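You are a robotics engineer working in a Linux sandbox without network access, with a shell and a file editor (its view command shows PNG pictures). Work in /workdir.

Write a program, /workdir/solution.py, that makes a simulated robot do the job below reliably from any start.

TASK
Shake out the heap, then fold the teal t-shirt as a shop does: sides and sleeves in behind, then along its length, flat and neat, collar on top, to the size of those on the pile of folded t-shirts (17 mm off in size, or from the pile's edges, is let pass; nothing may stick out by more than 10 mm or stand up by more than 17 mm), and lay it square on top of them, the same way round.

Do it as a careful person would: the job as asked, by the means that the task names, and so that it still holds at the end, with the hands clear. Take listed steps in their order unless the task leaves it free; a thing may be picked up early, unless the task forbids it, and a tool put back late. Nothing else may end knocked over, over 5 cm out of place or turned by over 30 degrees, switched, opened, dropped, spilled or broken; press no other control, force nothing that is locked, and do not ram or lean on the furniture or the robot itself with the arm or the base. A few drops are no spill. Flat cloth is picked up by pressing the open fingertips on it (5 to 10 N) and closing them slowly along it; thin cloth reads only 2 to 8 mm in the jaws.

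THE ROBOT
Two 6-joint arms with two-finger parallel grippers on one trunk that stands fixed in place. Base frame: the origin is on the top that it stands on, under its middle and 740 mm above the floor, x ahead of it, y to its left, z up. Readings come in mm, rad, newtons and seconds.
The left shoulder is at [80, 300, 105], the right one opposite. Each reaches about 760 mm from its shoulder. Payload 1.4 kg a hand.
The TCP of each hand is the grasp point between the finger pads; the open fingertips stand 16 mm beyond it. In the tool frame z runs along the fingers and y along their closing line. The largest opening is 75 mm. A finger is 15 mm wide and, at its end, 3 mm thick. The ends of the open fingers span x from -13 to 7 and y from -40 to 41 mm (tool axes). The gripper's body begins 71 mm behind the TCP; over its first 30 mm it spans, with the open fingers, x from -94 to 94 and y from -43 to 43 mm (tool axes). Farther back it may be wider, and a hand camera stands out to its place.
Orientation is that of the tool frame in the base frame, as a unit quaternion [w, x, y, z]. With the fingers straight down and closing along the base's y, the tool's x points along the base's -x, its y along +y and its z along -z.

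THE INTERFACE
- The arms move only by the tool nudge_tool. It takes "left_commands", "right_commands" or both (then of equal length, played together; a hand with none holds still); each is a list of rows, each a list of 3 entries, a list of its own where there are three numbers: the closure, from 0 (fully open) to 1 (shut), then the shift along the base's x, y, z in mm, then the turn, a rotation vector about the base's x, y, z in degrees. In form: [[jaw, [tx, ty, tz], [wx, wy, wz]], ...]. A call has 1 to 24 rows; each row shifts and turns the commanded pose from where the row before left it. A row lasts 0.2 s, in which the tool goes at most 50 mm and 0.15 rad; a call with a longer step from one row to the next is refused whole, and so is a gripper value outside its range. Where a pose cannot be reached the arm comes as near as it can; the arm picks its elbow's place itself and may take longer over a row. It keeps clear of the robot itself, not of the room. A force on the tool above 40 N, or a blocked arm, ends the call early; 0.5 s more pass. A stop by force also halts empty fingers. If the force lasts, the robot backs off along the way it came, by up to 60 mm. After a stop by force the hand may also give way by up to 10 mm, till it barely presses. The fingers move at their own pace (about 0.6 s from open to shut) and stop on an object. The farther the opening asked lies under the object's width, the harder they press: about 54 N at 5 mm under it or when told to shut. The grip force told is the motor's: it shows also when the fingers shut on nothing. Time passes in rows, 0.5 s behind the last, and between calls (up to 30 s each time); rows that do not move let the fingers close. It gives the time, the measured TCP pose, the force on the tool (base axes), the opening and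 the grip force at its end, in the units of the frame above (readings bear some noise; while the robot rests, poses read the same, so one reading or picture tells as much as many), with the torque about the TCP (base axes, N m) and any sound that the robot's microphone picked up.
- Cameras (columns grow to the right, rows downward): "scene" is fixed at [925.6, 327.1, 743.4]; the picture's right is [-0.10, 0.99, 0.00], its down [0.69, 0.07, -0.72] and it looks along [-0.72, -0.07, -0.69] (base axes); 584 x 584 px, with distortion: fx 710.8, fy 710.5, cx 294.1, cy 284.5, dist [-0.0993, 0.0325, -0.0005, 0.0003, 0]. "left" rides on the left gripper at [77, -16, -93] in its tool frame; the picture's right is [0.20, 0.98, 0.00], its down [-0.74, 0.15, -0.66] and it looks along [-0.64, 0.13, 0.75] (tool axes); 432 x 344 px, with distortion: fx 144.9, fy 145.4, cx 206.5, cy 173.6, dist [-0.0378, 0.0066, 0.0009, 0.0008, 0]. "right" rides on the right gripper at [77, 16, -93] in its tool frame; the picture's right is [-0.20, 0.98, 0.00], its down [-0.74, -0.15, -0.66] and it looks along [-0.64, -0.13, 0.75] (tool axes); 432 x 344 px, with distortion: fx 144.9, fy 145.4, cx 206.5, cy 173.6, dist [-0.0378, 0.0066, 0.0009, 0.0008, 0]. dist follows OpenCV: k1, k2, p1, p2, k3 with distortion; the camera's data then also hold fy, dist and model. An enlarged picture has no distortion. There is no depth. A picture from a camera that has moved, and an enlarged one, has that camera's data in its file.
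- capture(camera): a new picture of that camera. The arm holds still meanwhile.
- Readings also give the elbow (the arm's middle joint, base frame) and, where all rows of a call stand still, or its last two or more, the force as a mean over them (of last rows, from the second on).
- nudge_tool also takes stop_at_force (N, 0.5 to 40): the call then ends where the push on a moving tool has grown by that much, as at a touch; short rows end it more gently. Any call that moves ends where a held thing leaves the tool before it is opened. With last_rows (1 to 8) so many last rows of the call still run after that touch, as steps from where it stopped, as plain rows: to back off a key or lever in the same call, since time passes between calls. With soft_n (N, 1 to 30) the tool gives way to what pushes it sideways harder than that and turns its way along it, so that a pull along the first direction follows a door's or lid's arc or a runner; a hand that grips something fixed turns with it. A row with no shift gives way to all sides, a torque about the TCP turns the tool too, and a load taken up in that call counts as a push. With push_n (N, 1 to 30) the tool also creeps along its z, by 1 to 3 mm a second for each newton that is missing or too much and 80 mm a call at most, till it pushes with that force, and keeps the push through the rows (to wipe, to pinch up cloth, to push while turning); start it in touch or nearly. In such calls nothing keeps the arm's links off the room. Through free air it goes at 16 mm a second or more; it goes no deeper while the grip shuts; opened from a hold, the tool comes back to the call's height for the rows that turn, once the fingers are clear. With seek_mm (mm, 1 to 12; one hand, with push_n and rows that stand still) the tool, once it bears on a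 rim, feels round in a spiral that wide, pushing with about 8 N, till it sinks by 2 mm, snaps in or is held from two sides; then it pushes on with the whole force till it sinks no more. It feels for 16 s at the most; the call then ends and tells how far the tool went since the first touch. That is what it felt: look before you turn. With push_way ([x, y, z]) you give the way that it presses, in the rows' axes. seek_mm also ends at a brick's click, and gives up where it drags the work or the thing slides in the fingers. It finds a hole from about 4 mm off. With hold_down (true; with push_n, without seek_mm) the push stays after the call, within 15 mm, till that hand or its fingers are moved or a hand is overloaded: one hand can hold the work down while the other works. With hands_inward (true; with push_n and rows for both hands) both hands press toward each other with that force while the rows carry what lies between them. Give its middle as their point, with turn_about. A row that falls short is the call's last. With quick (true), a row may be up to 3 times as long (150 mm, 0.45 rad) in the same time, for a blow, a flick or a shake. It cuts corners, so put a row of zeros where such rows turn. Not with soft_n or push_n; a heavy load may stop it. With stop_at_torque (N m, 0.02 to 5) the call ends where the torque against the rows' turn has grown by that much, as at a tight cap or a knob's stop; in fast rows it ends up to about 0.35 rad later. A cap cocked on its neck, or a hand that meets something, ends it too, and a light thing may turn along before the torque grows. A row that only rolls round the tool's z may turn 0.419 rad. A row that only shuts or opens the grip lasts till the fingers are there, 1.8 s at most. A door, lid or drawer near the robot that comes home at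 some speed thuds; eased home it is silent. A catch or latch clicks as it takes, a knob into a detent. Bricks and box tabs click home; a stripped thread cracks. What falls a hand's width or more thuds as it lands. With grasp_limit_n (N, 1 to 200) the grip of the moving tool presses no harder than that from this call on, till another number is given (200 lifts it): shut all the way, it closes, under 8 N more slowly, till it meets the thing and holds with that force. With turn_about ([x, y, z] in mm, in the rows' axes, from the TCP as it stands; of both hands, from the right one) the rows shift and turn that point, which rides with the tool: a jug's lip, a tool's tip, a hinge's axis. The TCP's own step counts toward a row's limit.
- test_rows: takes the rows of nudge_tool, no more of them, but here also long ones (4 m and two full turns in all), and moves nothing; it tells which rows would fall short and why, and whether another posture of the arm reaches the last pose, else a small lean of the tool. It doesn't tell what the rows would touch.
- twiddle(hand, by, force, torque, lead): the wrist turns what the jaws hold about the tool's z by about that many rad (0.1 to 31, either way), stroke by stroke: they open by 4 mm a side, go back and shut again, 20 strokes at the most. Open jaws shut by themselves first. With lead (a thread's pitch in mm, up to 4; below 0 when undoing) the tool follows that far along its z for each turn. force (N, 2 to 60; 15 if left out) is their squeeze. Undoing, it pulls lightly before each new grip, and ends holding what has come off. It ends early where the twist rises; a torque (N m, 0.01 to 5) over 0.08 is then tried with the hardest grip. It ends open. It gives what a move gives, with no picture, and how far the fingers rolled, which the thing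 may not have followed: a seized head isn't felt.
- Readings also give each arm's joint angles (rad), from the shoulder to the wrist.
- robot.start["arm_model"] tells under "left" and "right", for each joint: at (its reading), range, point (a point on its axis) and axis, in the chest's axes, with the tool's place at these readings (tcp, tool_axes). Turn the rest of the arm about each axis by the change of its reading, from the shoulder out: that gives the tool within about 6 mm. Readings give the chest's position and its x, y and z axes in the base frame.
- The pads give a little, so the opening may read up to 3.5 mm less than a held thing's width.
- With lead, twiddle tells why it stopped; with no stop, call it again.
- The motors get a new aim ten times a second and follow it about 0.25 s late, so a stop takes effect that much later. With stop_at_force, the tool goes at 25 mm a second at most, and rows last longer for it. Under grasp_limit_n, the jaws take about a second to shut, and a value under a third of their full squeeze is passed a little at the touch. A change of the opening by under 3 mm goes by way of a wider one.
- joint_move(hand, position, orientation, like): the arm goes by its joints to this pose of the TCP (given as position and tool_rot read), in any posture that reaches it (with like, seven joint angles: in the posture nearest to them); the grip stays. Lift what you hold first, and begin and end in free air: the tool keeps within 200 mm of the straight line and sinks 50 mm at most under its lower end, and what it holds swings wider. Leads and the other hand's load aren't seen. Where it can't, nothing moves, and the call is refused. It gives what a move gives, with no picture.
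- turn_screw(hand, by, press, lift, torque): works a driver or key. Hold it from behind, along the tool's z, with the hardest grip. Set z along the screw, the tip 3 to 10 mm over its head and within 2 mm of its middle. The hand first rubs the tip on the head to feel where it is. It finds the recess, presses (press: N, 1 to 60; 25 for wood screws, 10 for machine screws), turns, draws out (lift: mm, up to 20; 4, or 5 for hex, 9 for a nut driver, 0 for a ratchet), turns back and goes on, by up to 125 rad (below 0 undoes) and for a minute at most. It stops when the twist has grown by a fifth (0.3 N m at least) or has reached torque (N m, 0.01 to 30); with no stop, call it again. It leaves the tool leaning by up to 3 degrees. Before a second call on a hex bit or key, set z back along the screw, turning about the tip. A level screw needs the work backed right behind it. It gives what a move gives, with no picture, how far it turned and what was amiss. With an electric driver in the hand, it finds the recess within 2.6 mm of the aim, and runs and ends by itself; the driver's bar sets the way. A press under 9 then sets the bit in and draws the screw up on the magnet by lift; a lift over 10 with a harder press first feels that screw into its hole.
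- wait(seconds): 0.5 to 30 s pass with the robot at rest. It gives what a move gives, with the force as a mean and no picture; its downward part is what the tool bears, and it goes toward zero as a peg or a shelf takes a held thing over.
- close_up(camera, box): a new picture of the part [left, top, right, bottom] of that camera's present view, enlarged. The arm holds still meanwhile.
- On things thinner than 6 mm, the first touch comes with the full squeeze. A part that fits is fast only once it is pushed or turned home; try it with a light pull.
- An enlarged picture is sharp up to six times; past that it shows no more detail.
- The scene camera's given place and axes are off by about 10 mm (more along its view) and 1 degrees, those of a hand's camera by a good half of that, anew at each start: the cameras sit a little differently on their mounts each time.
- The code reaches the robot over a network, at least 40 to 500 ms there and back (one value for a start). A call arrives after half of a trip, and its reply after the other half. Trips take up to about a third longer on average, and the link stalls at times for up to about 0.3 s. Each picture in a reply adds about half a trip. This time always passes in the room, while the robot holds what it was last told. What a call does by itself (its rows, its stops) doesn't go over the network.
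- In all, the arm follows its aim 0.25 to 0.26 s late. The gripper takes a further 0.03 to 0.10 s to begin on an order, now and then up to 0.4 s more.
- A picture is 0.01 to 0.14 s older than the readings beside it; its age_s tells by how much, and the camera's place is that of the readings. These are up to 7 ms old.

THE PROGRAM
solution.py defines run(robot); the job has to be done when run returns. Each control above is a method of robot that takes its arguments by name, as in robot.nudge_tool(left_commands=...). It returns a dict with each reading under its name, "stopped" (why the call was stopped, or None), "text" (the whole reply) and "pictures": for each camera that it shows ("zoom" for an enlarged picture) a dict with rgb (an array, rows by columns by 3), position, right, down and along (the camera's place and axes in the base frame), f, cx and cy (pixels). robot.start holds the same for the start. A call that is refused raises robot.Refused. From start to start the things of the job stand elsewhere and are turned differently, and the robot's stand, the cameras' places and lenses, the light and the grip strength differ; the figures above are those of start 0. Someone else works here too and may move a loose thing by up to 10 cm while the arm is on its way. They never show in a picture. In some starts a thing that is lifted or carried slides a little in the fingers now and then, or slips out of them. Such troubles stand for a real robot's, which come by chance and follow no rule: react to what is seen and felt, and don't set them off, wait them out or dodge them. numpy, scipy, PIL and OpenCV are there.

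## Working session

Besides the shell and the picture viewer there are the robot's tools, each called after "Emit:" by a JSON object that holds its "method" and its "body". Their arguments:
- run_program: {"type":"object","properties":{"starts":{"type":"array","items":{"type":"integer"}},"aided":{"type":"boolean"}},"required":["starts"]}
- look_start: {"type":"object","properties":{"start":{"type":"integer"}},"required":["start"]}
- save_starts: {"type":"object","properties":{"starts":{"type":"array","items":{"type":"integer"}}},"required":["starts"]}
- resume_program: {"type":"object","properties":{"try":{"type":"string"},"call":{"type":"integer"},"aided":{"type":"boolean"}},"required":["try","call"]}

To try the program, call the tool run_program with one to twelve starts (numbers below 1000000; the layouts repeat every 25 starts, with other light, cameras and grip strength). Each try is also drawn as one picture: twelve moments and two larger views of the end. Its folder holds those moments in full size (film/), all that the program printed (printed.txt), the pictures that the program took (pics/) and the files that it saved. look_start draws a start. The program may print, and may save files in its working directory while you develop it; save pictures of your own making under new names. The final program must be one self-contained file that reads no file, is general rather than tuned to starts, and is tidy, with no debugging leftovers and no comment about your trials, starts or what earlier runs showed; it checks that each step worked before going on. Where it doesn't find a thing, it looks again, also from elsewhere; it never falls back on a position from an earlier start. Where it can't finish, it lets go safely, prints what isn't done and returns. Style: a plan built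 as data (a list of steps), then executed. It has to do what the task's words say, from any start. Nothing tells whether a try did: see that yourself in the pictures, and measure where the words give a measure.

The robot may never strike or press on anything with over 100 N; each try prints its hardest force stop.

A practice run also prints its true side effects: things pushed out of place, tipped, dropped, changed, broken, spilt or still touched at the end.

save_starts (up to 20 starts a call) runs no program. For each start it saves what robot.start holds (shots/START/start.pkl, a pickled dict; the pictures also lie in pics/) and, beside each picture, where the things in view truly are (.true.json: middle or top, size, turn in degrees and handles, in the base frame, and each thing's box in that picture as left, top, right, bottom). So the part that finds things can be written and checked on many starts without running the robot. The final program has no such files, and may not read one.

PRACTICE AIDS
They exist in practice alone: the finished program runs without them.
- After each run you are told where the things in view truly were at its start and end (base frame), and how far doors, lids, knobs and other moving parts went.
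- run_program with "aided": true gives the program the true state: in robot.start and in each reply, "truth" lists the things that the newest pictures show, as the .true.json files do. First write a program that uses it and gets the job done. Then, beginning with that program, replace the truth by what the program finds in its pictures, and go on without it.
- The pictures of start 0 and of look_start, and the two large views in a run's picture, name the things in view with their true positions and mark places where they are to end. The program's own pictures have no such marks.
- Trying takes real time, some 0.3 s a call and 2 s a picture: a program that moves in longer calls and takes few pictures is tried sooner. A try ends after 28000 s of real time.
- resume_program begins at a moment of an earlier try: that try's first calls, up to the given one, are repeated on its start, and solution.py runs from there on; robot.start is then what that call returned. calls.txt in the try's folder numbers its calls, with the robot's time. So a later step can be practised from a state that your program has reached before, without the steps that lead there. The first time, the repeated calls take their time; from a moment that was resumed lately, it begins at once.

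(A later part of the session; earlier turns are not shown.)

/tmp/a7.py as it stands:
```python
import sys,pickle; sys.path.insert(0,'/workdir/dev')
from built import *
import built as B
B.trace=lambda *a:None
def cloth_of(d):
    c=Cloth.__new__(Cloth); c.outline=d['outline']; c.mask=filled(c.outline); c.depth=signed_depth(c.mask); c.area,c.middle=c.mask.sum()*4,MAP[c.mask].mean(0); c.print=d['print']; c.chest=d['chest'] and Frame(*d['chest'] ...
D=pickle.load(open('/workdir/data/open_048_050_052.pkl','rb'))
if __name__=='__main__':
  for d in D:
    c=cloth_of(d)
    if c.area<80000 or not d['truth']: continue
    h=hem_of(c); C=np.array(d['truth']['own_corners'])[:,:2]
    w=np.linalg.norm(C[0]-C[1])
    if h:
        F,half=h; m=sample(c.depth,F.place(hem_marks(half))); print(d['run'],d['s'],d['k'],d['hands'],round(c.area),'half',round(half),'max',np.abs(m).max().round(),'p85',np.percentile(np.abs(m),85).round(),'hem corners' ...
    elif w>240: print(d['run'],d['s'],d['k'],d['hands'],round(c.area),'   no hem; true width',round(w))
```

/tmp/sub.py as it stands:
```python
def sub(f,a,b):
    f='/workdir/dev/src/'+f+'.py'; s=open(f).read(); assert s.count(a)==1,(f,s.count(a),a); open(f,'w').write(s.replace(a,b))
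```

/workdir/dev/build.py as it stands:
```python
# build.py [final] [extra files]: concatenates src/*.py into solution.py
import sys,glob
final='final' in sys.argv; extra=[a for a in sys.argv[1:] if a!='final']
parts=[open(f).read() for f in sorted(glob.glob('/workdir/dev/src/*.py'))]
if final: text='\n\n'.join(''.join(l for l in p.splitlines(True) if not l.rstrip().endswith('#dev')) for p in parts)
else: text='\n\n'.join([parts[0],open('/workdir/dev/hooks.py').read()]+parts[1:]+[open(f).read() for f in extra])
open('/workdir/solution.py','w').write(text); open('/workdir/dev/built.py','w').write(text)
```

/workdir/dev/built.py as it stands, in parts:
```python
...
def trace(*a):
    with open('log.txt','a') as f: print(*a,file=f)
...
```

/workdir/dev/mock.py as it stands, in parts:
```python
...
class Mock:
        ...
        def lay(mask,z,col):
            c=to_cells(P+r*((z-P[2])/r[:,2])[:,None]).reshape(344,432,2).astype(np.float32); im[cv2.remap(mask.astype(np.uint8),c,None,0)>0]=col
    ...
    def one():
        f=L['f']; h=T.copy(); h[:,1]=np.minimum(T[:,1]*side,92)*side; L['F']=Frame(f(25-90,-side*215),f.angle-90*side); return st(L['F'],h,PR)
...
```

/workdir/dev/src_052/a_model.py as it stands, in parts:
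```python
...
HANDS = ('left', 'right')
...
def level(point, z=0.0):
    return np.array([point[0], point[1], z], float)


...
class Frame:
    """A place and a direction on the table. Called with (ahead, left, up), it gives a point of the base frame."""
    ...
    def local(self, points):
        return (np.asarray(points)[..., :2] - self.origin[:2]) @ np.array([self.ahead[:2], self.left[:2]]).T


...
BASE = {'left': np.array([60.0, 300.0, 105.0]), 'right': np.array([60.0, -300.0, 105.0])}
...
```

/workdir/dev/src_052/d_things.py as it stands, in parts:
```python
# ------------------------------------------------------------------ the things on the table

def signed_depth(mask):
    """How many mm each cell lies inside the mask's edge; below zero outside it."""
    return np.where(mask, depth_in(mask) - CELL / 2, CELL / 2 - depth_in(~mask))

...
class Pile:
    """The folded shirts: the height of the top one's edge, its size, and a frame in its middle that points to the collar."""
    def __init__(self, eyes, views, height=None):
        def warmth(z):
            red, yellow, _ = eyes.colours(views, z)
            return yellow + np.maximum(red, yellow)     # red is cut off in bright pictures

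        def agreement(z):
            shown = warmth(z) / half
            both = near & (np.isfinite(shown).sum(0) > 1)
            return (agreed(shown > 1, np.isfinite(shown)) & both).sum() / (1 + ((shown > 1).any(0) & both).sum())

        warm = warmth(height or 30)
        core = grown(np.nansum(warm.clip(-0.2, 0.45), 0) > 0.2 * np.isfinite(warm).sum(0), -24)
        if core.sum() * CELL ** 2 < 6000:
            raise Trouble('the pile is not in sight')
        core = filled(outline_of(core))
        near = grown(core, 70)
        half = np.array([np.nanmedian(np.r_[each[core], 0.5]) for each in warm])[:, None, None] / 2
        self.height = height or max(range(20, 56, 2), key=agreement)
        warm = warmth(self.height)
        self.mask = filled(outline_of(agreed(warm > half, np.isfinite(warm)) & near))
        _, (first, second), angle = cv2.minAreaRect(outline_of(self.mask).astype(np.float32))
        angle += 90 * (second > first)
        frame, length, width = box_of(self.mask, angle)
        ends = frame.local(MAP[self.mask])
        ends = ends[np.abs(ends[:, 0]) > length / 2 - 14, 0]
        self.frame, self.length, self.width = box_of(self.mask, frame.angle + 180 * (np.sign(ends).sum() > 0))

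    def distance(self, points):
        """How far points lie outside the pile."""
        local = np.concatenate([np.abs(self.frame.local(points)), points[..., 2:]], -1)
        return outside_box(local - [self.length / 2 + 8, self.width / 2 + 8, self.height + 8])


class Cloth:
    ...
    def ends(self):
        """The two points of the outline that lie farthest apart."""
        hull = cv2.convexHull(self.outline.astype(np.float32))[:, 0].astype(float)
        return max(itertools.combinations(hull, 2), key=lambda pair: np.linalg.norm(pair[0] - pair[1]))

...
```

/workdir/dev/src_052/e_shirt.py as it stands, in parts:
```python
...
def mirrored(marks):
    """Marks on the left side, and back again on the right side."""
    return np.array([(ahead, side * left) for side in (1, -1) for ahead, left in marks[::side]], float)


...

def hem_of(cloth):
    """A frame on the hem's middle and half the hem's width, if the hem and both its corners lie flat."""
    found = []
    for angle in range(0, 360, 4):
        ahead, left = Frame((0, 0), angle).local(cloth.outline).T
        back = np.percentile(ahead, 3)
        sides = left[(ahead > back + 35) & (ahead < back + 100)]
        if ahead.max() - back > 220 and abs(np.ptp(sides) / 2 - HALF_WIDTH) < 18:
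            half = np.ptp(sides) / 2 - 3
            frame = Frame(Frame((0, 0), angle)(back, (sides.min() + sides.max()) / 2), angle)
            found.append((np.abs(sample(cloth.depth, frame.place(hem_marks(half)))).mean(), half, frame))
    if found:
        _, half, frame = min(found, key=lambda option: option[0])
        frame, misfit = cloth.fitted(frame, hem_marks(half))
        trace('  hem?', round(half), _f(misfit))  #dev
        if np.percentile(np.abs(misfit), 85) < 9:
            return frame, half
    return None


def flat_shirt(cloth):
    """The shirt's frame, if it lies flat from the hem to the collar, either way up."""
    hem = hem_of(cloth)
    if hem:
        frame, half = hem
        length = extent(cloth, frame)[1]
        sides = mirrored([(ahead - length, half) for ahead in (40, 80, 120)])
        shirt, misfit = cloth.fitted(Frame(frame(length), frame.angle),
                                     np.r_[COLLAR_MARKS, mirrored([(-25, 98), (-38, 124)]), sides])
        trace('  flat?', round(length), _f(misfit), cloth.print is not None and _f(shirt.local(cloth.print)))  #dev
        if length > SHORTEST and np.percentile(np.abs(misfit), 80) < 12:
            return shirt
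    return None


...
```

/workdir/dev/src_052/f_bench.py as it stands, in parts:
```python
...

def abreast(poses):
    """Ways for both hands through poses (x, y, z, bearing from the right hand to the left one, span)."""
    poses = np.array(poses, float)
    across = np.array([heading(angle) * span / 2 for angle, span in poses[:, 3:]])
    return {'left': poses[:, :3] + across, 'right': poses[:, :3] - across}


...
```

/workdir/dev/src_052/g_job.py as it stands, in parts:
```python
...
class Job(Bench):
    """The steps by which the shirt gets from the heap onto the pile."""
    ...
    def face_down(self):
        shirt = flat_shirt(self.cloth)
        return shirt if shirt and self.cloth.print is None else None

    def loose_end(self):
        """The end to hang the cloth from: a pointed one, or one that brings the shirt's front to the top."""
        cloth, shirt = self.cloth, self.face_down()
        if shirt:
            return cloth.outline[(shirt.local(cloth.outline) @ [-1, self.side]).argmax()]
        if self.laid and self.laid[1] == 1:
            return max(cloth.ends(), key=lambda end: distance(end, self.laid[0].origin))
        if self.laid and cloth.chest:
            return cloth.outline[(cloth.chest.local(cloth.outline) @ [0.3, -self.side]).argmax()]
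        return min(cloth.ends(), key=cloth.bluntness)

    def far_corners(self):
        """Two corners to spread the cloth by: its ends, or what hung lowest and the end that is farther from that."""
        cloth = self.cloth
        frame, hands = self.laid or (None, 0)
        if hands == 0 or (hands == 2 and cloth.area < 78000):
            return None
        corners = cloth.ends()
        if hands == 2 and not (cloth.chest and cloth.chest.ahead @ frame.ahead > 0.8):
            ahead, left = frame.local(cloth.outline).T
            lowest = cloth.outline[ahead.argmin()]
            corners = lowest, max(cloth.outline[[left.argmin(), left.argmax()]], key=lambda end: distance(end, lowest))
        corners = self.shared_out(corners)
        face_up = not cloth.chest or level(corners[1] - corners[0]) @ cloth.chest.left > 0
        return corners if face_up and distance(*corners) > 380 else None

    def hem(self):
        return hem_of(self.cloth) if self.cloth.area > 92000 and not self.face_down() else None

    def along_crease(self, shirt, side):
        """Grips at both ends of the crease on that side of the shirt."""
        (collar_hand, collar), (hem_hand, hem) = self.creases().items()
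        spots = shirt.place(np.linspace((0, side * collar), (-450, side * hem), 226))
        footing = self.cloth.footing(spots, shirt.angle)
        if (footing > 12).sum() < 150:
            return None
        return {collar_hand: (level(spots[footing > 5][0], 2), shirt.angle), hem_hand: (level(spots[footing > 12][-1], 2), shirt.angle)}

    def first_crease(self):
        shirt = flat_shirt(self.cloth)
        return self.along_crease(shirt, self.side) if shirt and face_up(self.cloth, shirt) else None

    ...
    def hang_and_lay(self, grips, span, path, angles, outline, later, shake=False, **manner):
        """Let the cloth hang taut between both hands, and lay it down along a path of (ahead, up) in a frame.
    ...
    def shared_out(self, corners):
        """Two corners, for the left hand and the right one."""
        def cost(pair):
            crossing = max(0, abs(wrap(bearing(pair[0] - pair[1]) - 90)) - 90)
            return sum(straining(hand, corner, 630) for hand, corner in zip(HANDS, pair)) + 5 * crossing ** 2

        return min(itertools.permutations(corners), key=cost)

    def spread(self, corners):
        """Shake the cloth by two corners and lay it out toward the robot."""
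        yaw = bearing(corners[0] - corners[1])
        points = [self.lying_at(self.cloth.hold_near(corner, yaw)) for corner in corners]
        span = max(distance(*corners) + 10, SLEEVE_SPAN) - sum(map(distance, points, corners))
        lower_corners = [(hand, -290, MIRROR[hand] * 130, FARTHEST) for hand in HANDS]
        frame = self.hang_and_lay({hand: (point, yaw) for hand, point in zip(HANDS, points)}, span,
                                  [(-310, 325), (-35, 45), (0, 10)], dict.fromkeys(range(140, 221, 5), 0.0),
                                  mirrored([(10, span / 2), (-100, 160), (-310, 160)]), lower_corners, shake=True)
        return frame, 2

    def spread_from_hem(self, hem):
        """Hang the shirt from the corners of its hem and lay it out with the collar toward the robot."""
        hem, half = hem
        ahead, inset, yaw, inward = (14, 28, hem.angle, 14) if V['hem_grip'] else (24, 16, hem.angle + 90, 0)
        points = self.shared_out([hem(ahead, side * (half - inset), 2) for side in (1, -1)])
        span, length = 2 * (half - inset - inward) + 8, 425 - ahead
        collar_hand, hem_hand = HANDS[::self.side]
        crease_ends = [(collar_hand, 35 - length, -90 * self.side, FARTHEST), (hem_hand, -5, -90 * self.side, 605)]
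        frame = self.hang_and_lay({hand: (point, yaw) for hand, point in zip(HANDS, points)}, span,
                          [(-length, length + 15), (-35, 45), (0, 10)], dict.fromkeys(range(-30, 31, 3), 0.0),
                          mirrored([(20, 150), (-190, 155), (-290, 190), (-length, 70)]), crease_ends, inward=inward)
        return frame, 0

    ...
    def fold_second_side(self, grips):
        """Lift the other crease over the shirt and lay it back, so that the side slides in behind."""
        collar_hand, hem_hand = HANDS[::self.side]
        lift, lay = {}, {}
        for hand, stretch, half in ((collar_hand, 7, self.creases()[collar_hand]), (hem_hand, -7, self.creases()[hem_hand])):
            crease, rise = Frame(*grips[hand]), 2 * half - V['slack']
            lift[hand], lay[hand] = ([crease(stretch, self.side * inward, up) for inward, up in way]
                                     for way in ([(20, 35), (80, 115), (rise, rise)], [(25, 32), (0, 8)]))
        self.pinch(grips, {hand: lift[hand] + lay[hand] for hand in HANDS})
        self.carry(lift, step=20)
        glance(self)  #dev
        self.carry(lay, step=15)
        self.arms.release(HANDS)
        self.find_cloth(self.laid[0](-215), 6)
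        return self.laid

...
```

View /workdir/dev/m1.png

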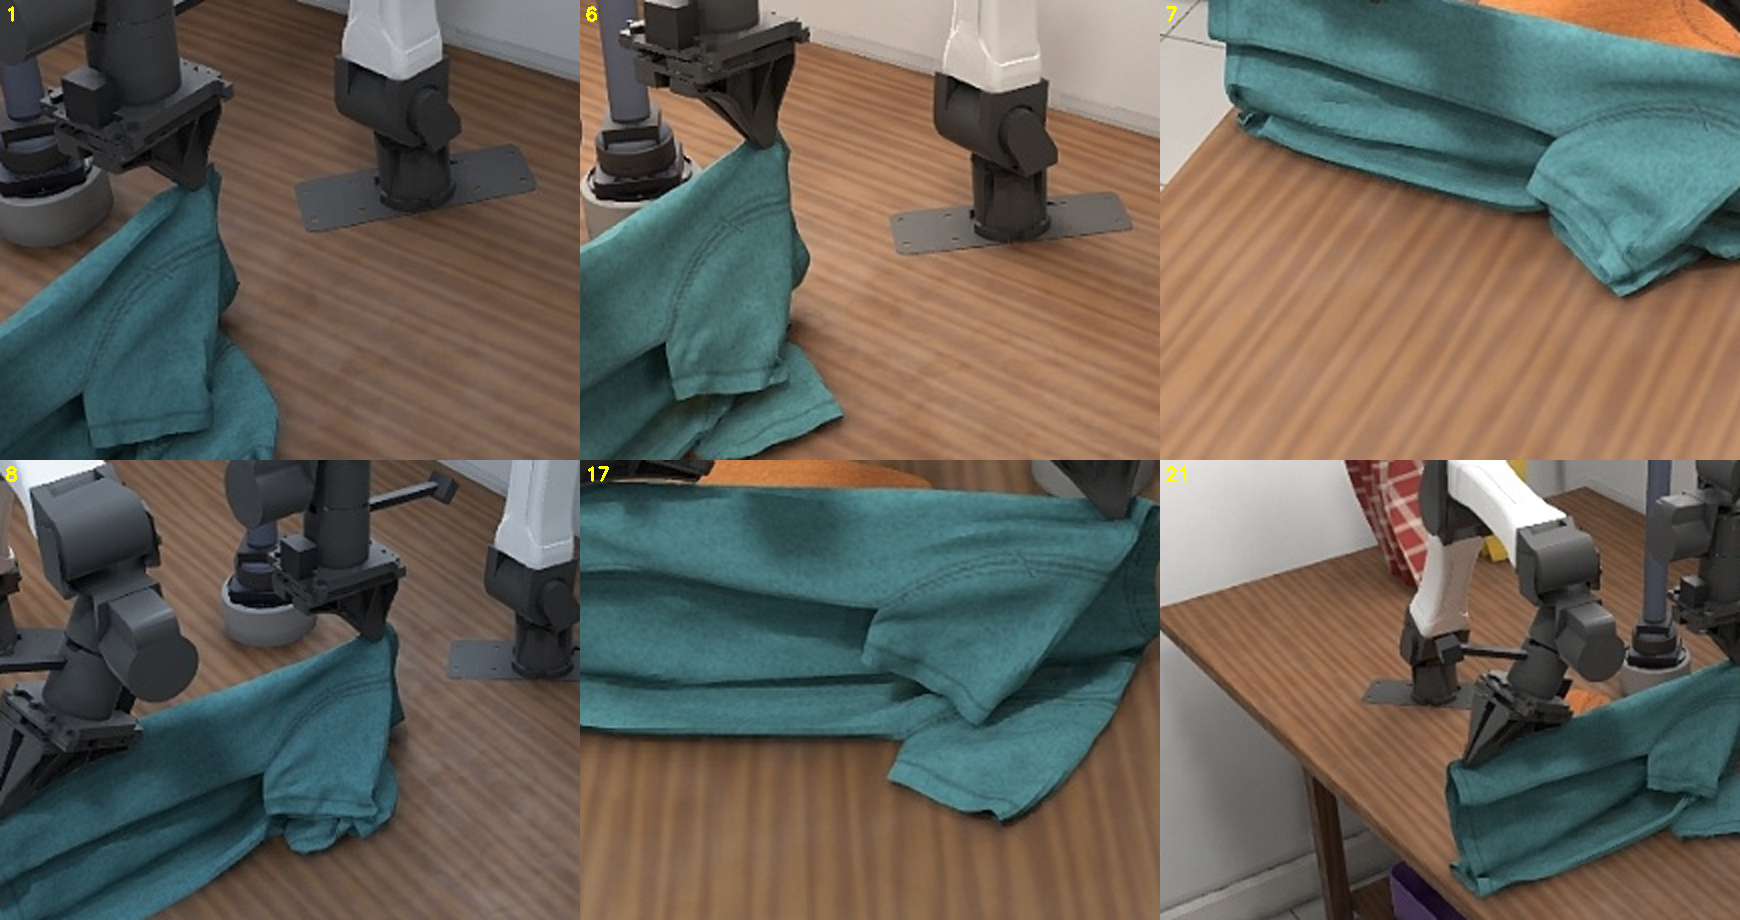

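```bash
cd /workdir/dev; cat > /tmp/e1.py <<'E'
import sys; sys.path.insert(0,'/tmp')
from sub import sub
sub('d_things',"max(range(20, 56, 2), key=agreement)","max(np.arange(1.5, 5) * THICKNESS, key=agreement)")
sub('d_things',"# ------------------------------------------------------------------ the things on the table\n","# ------------------------------------------------------------------ the things on the table\n\nTHICKNESS = 21                          # of a folded shirt; its edge lies half as high\n\n")
sub('e_shirt',"def hem_of(cloth):","def hem_of(cloth, tolerance):")
sub('e_shirt',"85) < 9:","85) < tolerance:")
sub('e_shirt',"hem = hem_of(cloth)","hem = hem_of(cloth, 9)")
sub('g_job','''        """The end to hang the cloth from: a pointed one, or one that brings the shirt's front to the top."""
        cloth, shirt = self.cloth, self.face_down()
        if shirt:
            return cloth.outline[(shirt.local(cloth.outline) @ [-1, self.side]).argmax()]
        if self.laid and self.laid[1] == 1:
            return max(cloth.ends(), key=lambda end: distance(end, self.laid[0].origin))
        if self.laid and cloth.chest:
            return cloth.outline[(cloth.chest.local(cloth.outline) @ [0.3, -self.side]).argmax()]
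''','''        """The end to hang the cloth from: what hung lowest, one that brings the front to the top, or a pointed one."""
        cloth, shirt = self.cloth, self.face_down()
        frame, hands = self.laid or (None, 0)
        if shirt:
            return cloth.outline[(shirt.local(cloth.outline) @ [-1, self.side]).argmax()]
        if hands:
            return cloth.outline[frame.local(cloth.outline)[:, 0].argmin()]
        if frame and cloth.chest:
            return cloth.outline[(cloth.chest.local(cloth.outline) @ [0.3, -self.side]).argmax()]
''')
sub('g_job',"cloth.area < 78000","cloth.area < 66000")
sub('g_job',"        return corners if face_up and distance(*corners) > 380 else None","        return corners if face_up and distance(*corners) > 380 and in_reach(zip(HANDS, corners), 40) else None")
sub('g_job','''        return hem_of(self.cloth) if self.cloth.area > 92000 and not self.face_down() else None
''','''        """Grips at both corners of the hem."""
        found = self.cloth.area > 90000 and not self.face_down() and hem_of(self.cloth, 6)
        if not found:
            return None
        hem, half = found
        points = self.shared_out([hem(14, side * (half - 28), 2) for side in (1, -1)])
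        return {hand: (point, hem.angle) for hand, point in zip(HANDS, points)} if in_reach(zip(HANDS, points)) else None
''')
sub('g_job','''        return {collar_hand: (level(spots[footing > 5][0], 2), shirt.angle), hem_hand: (level(spots[footing > 12][-1], 2), shirt.angle)}
''','''        points = {collar_hand: spots[footing > 5][0], hem_hand: spots[footing > 12][-1]}
        return {hand: (level(point, 2), shirt.angle) for hand, point in points.items()} if in_reach(points.items()) else None
''')
sub('g_job','''    def spread_from_hem(self, hem):''','''    def spread_from_hem(self, grips):''')
sub('g_job','''        hem, half = hem
        ahead, inset, yaw, inward = (14, 28, hem.angle, 14) if V['hem_grip'] else (24, 16, hem.angle + 90, 0)
        points = self.shared_out([hem(ahead, side * (half - inset), 2) for side in (1, -1)])
        span, length = 2 * (half - inset - inward) + 8, 425 - ahead
''','''        span, length = distance(grips['left'][0], grips['right'][0]) - 20, 411
''')
sub('g_job','''        frame = self.hang_and_lay({hand: (point, yaw) for hand, point in zip(HANDS, points)}, span,
                          [(-length, length + 15), (-35, 45), (0, 10)], dict.fromkeys(range(-30, 31, 3), 0.0),
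                          mirrored([(20, 150), (-190, 155), (-290, 190), (-length, 70)]), crease_ends, inward=inward)
''','''        outline = mirrored([(20, 150), (-190, 155), (-290, 190), (-length, 70)])
        frame = self.hang_and_lay(grips, span, [(-length, length + 15), (-35, 45), (0, 10)],
                                  dict.fromkeys(range(-30, 31, 3), 0.0), outline, crease_ends, inward=14)
''')
sub('f_bench','''def abreast(poses):''','''def in_reach(points, slack=0):
    """Whether each (hand, point) lies where that hand can pinch, or no more than `slack` beyond."""
    return all(np.linalg.norm(point[:2] - BASE[hand][:2]) < 655 + slack for hand, point in points)


def abreast(poses):''')
sub('g_job','''            crease, rise = Frame(*grips[hand]), 2 * half - V['slack']
            lift[hand], lay[hand] = ([crease(stretch, self.side * inward, up) for inward, up in way]
                                     for way in ([(20, 35), (80, 115), (rise, rise)], [(25, 32), (0, 8)]))
''','''            crease, rise = Frame(*grips[hand]), 2 * half - 14
            peak = (rise - 12, rise + V['higher']) if hand == collar_hand else (rise - 12, rise)
            lift[hand], lay[hand] = ([crease(stretch, self.side * inward, up) for inward, up in way]
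                                     for way in ([(20, 35), (80, 115), peak], [(rise, rise), (25, 32), (0, 8)]))
''')
E
python /tmp/e1.py; cat > x_var.py <<'E'
_S=[0,1,3,4,6,7,8,10,12,17,20,21]; _i=_S.index(_START) if _START in _S else _START
V.update(half=(32,38,44)[_i%3],higher=(4,36)[_i//3%2],collar=(-9,-6)[_i//6%2],hem=-4,crease=-6)
_run=run
def run(robot):
    trace('VARIANT',V)
    try: _run(robot)
    except Exception:
        import traceback; trace('CRASH',traceback.format_exc())
    trace('END min',round((_time.time()-_T0)/60))
E
python build.py x_var.py; cat mock.py; cat > /tmp/a8.py <<'E'
import sys; sys.path.insert(0,'/tmp')
from a7 import *
V.update(collar=-8,hem=-4)
for d in D:
    if d['run']=='048' or not d['truth']: continue
    j=Job.__new__(Job); j.cloth=c=cloth_of(d); j.side=d['side']; j.laid=(Frame(*d['F']),d['hands']) if d['hands'] is not None else None
    j.pile=Pile.__new__(Pile); j.pile.width=173
    if d['hands'] is None: continue
    t=d['truth']; C=np.array(t['own_corners']+[t['neck']])[:,:2]
    nm=lambda p:f'c{np.linalg.norm(C-p[:2],axis=1).argmin()}({np.linalg.norm(C-p[:2],axis=1).min():.0f})'
    r='first' if j.first_crease() else 'hem' if j.hem() else ('spread',[nm(p) for p in j.far_corners()]) if j.far_corners() is not None else ('string',nm(j.loose_end()))
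    print(d['run'],d['s'],d['k'],d['hands'],round(c.area),r)
E
python /tmp/a8.py | paste - - | column -t -s$'\t'
```

```text
# kinematic stand-in that draws a flat picture of the table; only to catch slips in the code
import sys,os,glob,runpy,pickle,time; sys.path.insert(0,'/workdir/dev')
import numpy as np, cv2, math
from scipy.spatial.transform import Rotation as Rot
import built as B
from built import *
from scipy.optimize import least_squares
def jn(hand,a):
    sign=MIRROR[hand]; return np.array([sign*a[0],a[1],a[3],a[4],sign*(a[5]-math.pi/2),sign*a[6]])
class Mock:
    class Refused(Exception): pass
    def __init__(s,cloths,pile=((278,-161),134),square=False):
        s.table=((MAP[...,0]<780)&(MAP[...,1]>-410)&(MAP[...,1]<410)&(np.linalg.norm(MAP-[690,-290],axis=-1)>70)&(np.linalg.norm(MAP-[700,-140],axis=-1)>70)) if square else (MAP.sum(-1)<990)&(MAP[...,0]-MAP[...,1]<650)&(np.linalg.norm(MAP-[60,300],axis=-1)>90)&(np.linalg.norm(MAP-[150,580],axis=-1)>130)
        s.st=pickle.load(open('/workdir/shots/8/start.pkl','rb')); s.q={h:jn(h,s.st[h+'_joint angles']) for h in HANDS}; s.jaw=dict.fromkeys(HANDS,0.); s.t=0; s.cloths=cloths; s.n=0; s.shown=-1; s.held=False
        s.p={h:chain(h,s.q[h])[:2] for h in HANDS}; s.mount={h:View(h,s.st['pictures'][h],s.q[h],75) for h in HANDS}; s.pile=Frame(*pile); s.start=s.out(); s.start['pictures']=s.st['pictures']; s.worst=99
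    def out(s):
        r=dict(text='',stopped=None,time_s=round(s.t,1))
        for h in HANDS:
            q,g=s.q[h],MIRROR[h]; r[h+'_joint angles']=[g*q[0],q[1],0,q[2],q[3],g*q[4]+math.pi/2,g*q[5]]; r[h+'_opening']=round(max(75*(1-s.jaw[h]),6.5 if s.held else 0),1); r[h+'_force']=[0,0,0]
        return r
    def solve(s,h):
        p,R=s.p[h]
        def f(q): t,A,_=chain(h,q); return np.r_[t-p,200*Rot.from_matrix(A@R.T).as_rotvec()]
        s.q[h]=least_squares(f,s.q[h],method='lm').x
    def nudge_tool(s,left_commands=None,right_commands=None,quick=False,**k):
        for i in range(len(left_commands or right_commands)):
            for h,c in(('left',left_commands),('right',right_commands)):
                if not c: continue
                j,d,w=c[i]; assert len(c)<=24 and 0<=j<=1 and np.linalg.norm(d)<=50*(3 if quick else 1) and np.radians(np.linalg.norm(w))<=.15*(3 if quick else 1),(j,d,w)
                s.p[h]=(s.p[h][0]+d,Rot.from_rotvec(w,degrees=True).as_matrix()@s.p[h][1]); s.solve(h)
                if j==1 and s.jaw[h]<1 and s.p[h][0][2]<45: s.held=True
                if j<1 and s.jaw[h]==1 and s.held: s.held=False; s.n=min(s.n+1,len(s.cloths)-1)
                s.jaw[h]=j
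            s.worst=min(s.worst,gaps(*[chain(h,s.q[h])[2] for h in HANDS]).min())
        s.t+=.7+.2*len(left_commands or right_commands); return s.out()
    def joint_move(s,hand,position,orientation,like=None): s.q[hand]=jn(hand,like); s.p[hand]=chain(hand,s.q[hand])[:2]; return s.out()
    def wait(s,seconds): return s.out()
    def draw(s,h):
        d=dict(s.st['pictures'][h]); m=s.mount[h]; t,R,_=chain(h,s.q[h]); P=t+R@m.mount; A=R@m.aim; d.update(position=P,right=A[:,0],down=A[:,1],along=A[:,2])
        v,u=np.mgrid[:344,:432]; r=m.rays(np.c_[u.ravel(),v.ravel()])@A.T; r[:,2]=np.minimum(r[:,2],-1e-3); im=np.zeros((344,432,3),np.uint8)+np.uint8([150,150,150])
        def lay(mask,z,col):
            c=to_cells(P+r*((z-P[2])/r[:,2])[:,None]).reshape(344,432,2).astype(np.float32); im[cv2.remap(mask.astype(np.uint8),c,None,0)>0]=col
        lay(s.table,0,(150,110,84))
        lay(filled(s.pile.place([(-108,87),(92,87),(108,49),(100,0),(108,-49),(92,-87),(-108,-87)])),32,(230,130,70))
        if s.shown!=s.n: s.now=s.cloths[s.n](); s.shown=s.n
        o,sun,z=s.now; lay(filled(o),z,(70,130,135))
        if sun is not None: lay(filled(sun),z,(230,215,170))
        d['rgb']=im; return d
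    def capture(s,camera): return dict(pictures={camera:s.draw(camera) if camera!='scene' else s.st['pictures']['scene']})
    def close_up(s,camera,box): return dict(pictures={'zoom':s.draw(camera) if camera!='scene' else None})
def go(cloths,**k):
    os.makedirs('/tmp/mock_start8',exist_ok=True); os.chdir('/tmp/mock_start8'); os.system('rm -f *'); open('log.txt','w')
    B.calibrated=lambda views:{h:np.zeros(12) for h in HANDS}; m=Mock(cloths,**k); t=time.time(); B.run(m); print('mock ok',round(time.time()-t),'s, robot',round(m.t),'s, least gap',round(m.worst))

half=[(-430,0),(-430,155),(-195,152),(-215,200),(-110,235),(-38,124),(-25,98),(-11,70),(0,53),(-10,0)]; T=np.array(half+[(a,-b) for a,b in half[-2:0:-1]],float)
PR=np.array([(-205,50),(-105,50),(-105,-50),(-205,-50)],float)
def whole(pile,heap=(490,146),square=False):
    L={}; pf=B.Bench.place_for
    def spy(self,*a): L['f']=pf(self,*a); L['job']=self; return L['f']
    B.Bench.place_for=spy; side=1 if pile[0][1]<0 else -1
    def st(F,poly,pr=None,z=4): return F.place(np.array(poly,float)),None if pr is None else F.place(pr),z
    def q(): f=L['f']; return st(Frame(f(25-430),f.angle+180),T,PR)
    def one():
        f=L['f']; h=T.copy(); h[:,1]=np.minimum(T[:,1]*side,92)*side; L['F']=Frame(f(25-90,-side*215),f.angle-90*side); return st(L['F'],h,PR)
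    def two(): h=T.copy(); h[:,1]=np.clip(T[:,1],-92,92); return st(L['F'],h,PR)
    cl=[lambda:st(Frame(heap,0),[(-90,0),(0,110),(90,0),(0,-120)]),lambda:st(L['f'],[(15,20),(-350,80),(-480,0),(-350,-60),(15,-20)]),
        lambda:st(L['f'],[(15,240),(-60,235),(-90,155),(-330,155),(-330,-155),(-90,-155),(-60,-235),(15,-240)]),q,one,two,lambda:st(Frame(*pile),[(-110,92),(110,92),(110,-92),(-110,-92)],z=55)]
    go(cl,pile=pile,square=square); B.Bench.place_for=pf
if __name__=='__main__':
    P={'a':((278,-161),134),'b':((208,-90),138),'c':((244,-122),107),'d':((257,-171),152),'e':((230,-190),167),'s':((244,195),7)}[sys.argv[1]]
    whole(P,(163,-131) if sys.argv[1]=='s' else (490,146),sys.argv[1]=='s')bash: column: command not found
```

```bash
cd /workdir/dev; python /tmp/a8.py | paste - - ; python mock.py a; grep -E "OP|stance|place|CRASH|TROUBLE|Error" /tmp/mock_start8/log.txt
```

```text
050 2 3 1 47784 ('spread', ['c2(25)', 'c3(16)'])	050 2 5 2 45016 ('string', 'c0(66)')
050 2 7 2 68568 ('string', 'c1(2)')	050 2 9 0 85792 ('string', 'c2(9)')
050 2 11 0 88880 ('string', 'c0(7)')	050 2 13 0 114900 ('string', 'c1(10)')
050 5 3 1 52928 ('spread', ['c2(34)', 'c3(15)'])	050 5 5 2 107664 hem
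050 5 7 0 130528 first	050 9 3 1 58916 ('spread', ['c2(56)', 'c3(28)'])
050 9 5 2 102264 hem	050 9 7 0 135948 first
050 11 3 1 51304 ('spread', ['c2(28)', 'c0(1)'])	050 11 5 2 89072 ('spread', ['c2(21)', 'c3(34)'])
050 11 7 2 105896 hem	050 11 9 0 138576 first
050 13 3 1 60444 ('spread', ['c2(12)', 'c0(13)'])	050 13 5 2 94964 ('spread', ['c2(19)', 'c3(25)'])
050 13 7 2 98088 hem	050 13 9 0 134492 first
050 14 3 1 51548 ('spread', ['c2(31)', 'c3(26)'])	050 14 5 2 109456 hem
050 14 7 0 134312 first	050 14 14 1 61176 ('spread', ['c1(35)', 'c3(20)'])
050 14 16 2 88972 ('spread', ['c2(38)', 'c3(9)'])	050 14 18 2 105176 hem
050 14 20 0 131468 first	050 15 3 1 51448 ('spread', ['c2(36)', 'c3(21)'])
050 15 5 2 105756 hem	050 15 7 0 135064 first
050 16 3 1 55608 ('spread', ['c3(90)', 'c1(7)'])	050 16 5 2 96100 ('string', 'c2(17)')
050 16 7 2 102372 hem	050 16 9 0 128552 ('string', 'c1(25)')
050 16 10 1 54180 ('string', 'c0(15)')	050 16 11 1 40208 ('string', 'c3(93)')
050 18 3 1 54920 ('spread', ['c2(28)', 'c3(6)'])	050 18 5 2 108320 hem
050 18 7 0 136728 first	050 19 3 1 49424 ('spread', ['c2(18)', 'c3(15)'])
050 19 5 2 100712 hem	050 19 7 0 129112 first
050 19 14 1 64940 ('spread', ['c1(59)', 'c3(8)'])	050 19 16 2 83460 ('spread', ['c2(6)', 'c3(1)'])
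050 19 18 2 105476 hem	050 19 20 0 134608 first
050 22 3 1 55996 ('spread', ['c3(87)', 'c1(6)'])	050 22 5 2 90900 ('string', 'c2(7)')
050 22 7 2 106964 hem	050 23 3 1 52956 ('spread', ['c2(33)', 'c0(10)'])
050 23 5 2 92060 ('spread', ['c2(27)', 'c3(5)'])	050 23 10 0 135656 first
052 1 3 1 50772 ('spread', ['c2(34)', 'c3(27)'])	052 1 5 2 95328 hem
052 1 7 0 136244 first	052 3 3 1 37536 ('string', 'c4(9)')
052 3 4 1 52000 ('spread', ['c3(41)', 'c1(12)'])	052 3 6 2 89448 ('string', 'c2(13)')
052 3 7 1 57856 ('spread', ['c2(42)', 'c0(7)'])	052 3 9 2 100104 ('spread', ['c2(65)', 'c3(20)'])
052 3 11 2 106036 hem	052 3 13 0 140424 first
052 4 3 1 44784 ('spread', ['c2(39)', 'c0(13)'])	052 4 5 2 76132 ('spread', ['c2(39)', 'c3(18)'])
052 4 6 1 41604 ('spread', ['c0(78)', 'c3(87)'])	052 4 8 2 81144 ('string', 'c3(18)')
052 4 9 1 53096 ('spread', ['c4(109)', 'c0(87)'])	052 4 11 2 82112 ('string', 'c3(8)')
052 4 12 1 52796 ('spread', ['c2(106)', 'c0(17)'])	052 4 14 2 72232 ('string', 'c3(16)')
052 6 3 1 45920 ('spread', ['c2(38)', 'c3(37)'])	052 6 5 2 104200 hem
052 6 7 0 135964 first	052 7 3 1 62488 ('spread', ['c2(31)', 'c0(8)'])
052 7 5 2 99792 ('spread', ['c2(22)', 'c3(6)'])	052 7 7 2 102484 hem
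052 7 9 0 140284 first	052 8 3 1 53200 ('spread', ['c2(26)', 'c0(8)'])
052 8 5 2 93960 ('spread', ['c2(29)', 'c3(2)'])	052 8 7 2 100652 hem
052 8 9 0 133160 first	052 10 3 1 56632 ('spread', ['c2(38)', 'c0(7)'])
052 10 5 2 78648 ('spread', ['c2(40)', 'c3(6)'])	052 10 6 1 42032 ('string', 'c4(54)')
052 10 7 1 42124 ('string', 'c1(10)')	052 10 8 1 46136 ('spread', ['c1(33)', 'c4(56)'])
052 10 10 2 68332 ('string', 'c2(13)')	052 12 3 1 48828 ('spread', ['c2(28)', 'c0(6)'])
052 12 5 2 78876 ('spread', ['c2(51)', 'c3(15)'])	052 12 6 1 47288 ('string', 'c4(31)')
052 12 7 1 45560 ('spread', ['c4(30)', 'c1(13)'])	052 12 9 2 111204 hem
052 12 15 0 100776 ('string', 'c2(84)')	052 17 3 1 56712 ('spread', ['c2(54)', 'c0(10)'])
052 17 5 2 98388 hem	052 17 7 0 133504 first
052 20 3 1 54636 ('spread', ['c2(27)', 'c0(4)'])	052 20 5 2 92864 ('spread', ['c2(28)', 'c3(2)'])
052 20 7 2 98724 hem	052 20 9 0 136896 first
052 21 3 1 59656 ('spread', ['c2(25)', 'c0(8)'])	052 21 5 2 97484 ('spread', ['c2(30)', 'c3(13)'])
052 21 7 2 98692 hem	052 21 9 0 137188 first
052 24 3 1 53016 ('spread', ['c2(23)', 'c3(44)'])	052 24 5 2 95012 hem
052 24 7 0 140292 first	
string the heap out
shake it out by two corners
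lay it flat from its hem
fold the first side in behind
fold the second side in behind
fold it along its length onto the pile
The teal shirt lies folded on the pile.
mock ok 48 s, robot 264 s, least gap 21
OP string the heap out min 0
  place 420,430 80 cost 1
  stance 156 ['l yaw -32 tilt 30 lean -0']
OP shake it out by two corners min 0
  place 230,270 150 cost 84
  stance 41 ['l yaw 78 tilt 30 lean 0', 'r yaw 78 tilt 21 lean 0']
OP lay it flat from its hem min 0
  place 560,20 -30 cost 266
  stance 211 ['l yaw -30 tilt 12 lean 0', 'r yaw -30 tilt 5 lean 0']
OP fold the first side in behind min 0
  place 310,0 225 cost 414
  stance 65 ['l yaw -29 tilt 18 lean 0', 'r yaw 149 tilt -19 lean -0']
OP fold the second side in behind min 1
  stance 13 ['l yaw -45 tilt 5 lean 0', 'r yaw 139 tilt -30 lean 0']
OP fold it along its length onto the pile min 1
  stance 476 ['l yaw 49 tilt -41 lean 1', 'r yaw 49 tilt 26 lean -0']
```

```bash
cd /workdir/dev; sed -i 's/^_run=run/CAP[:]=[36,46]\n_run=run/' x_var.py; python build.py x_var.py
```

```text
(no output)
```

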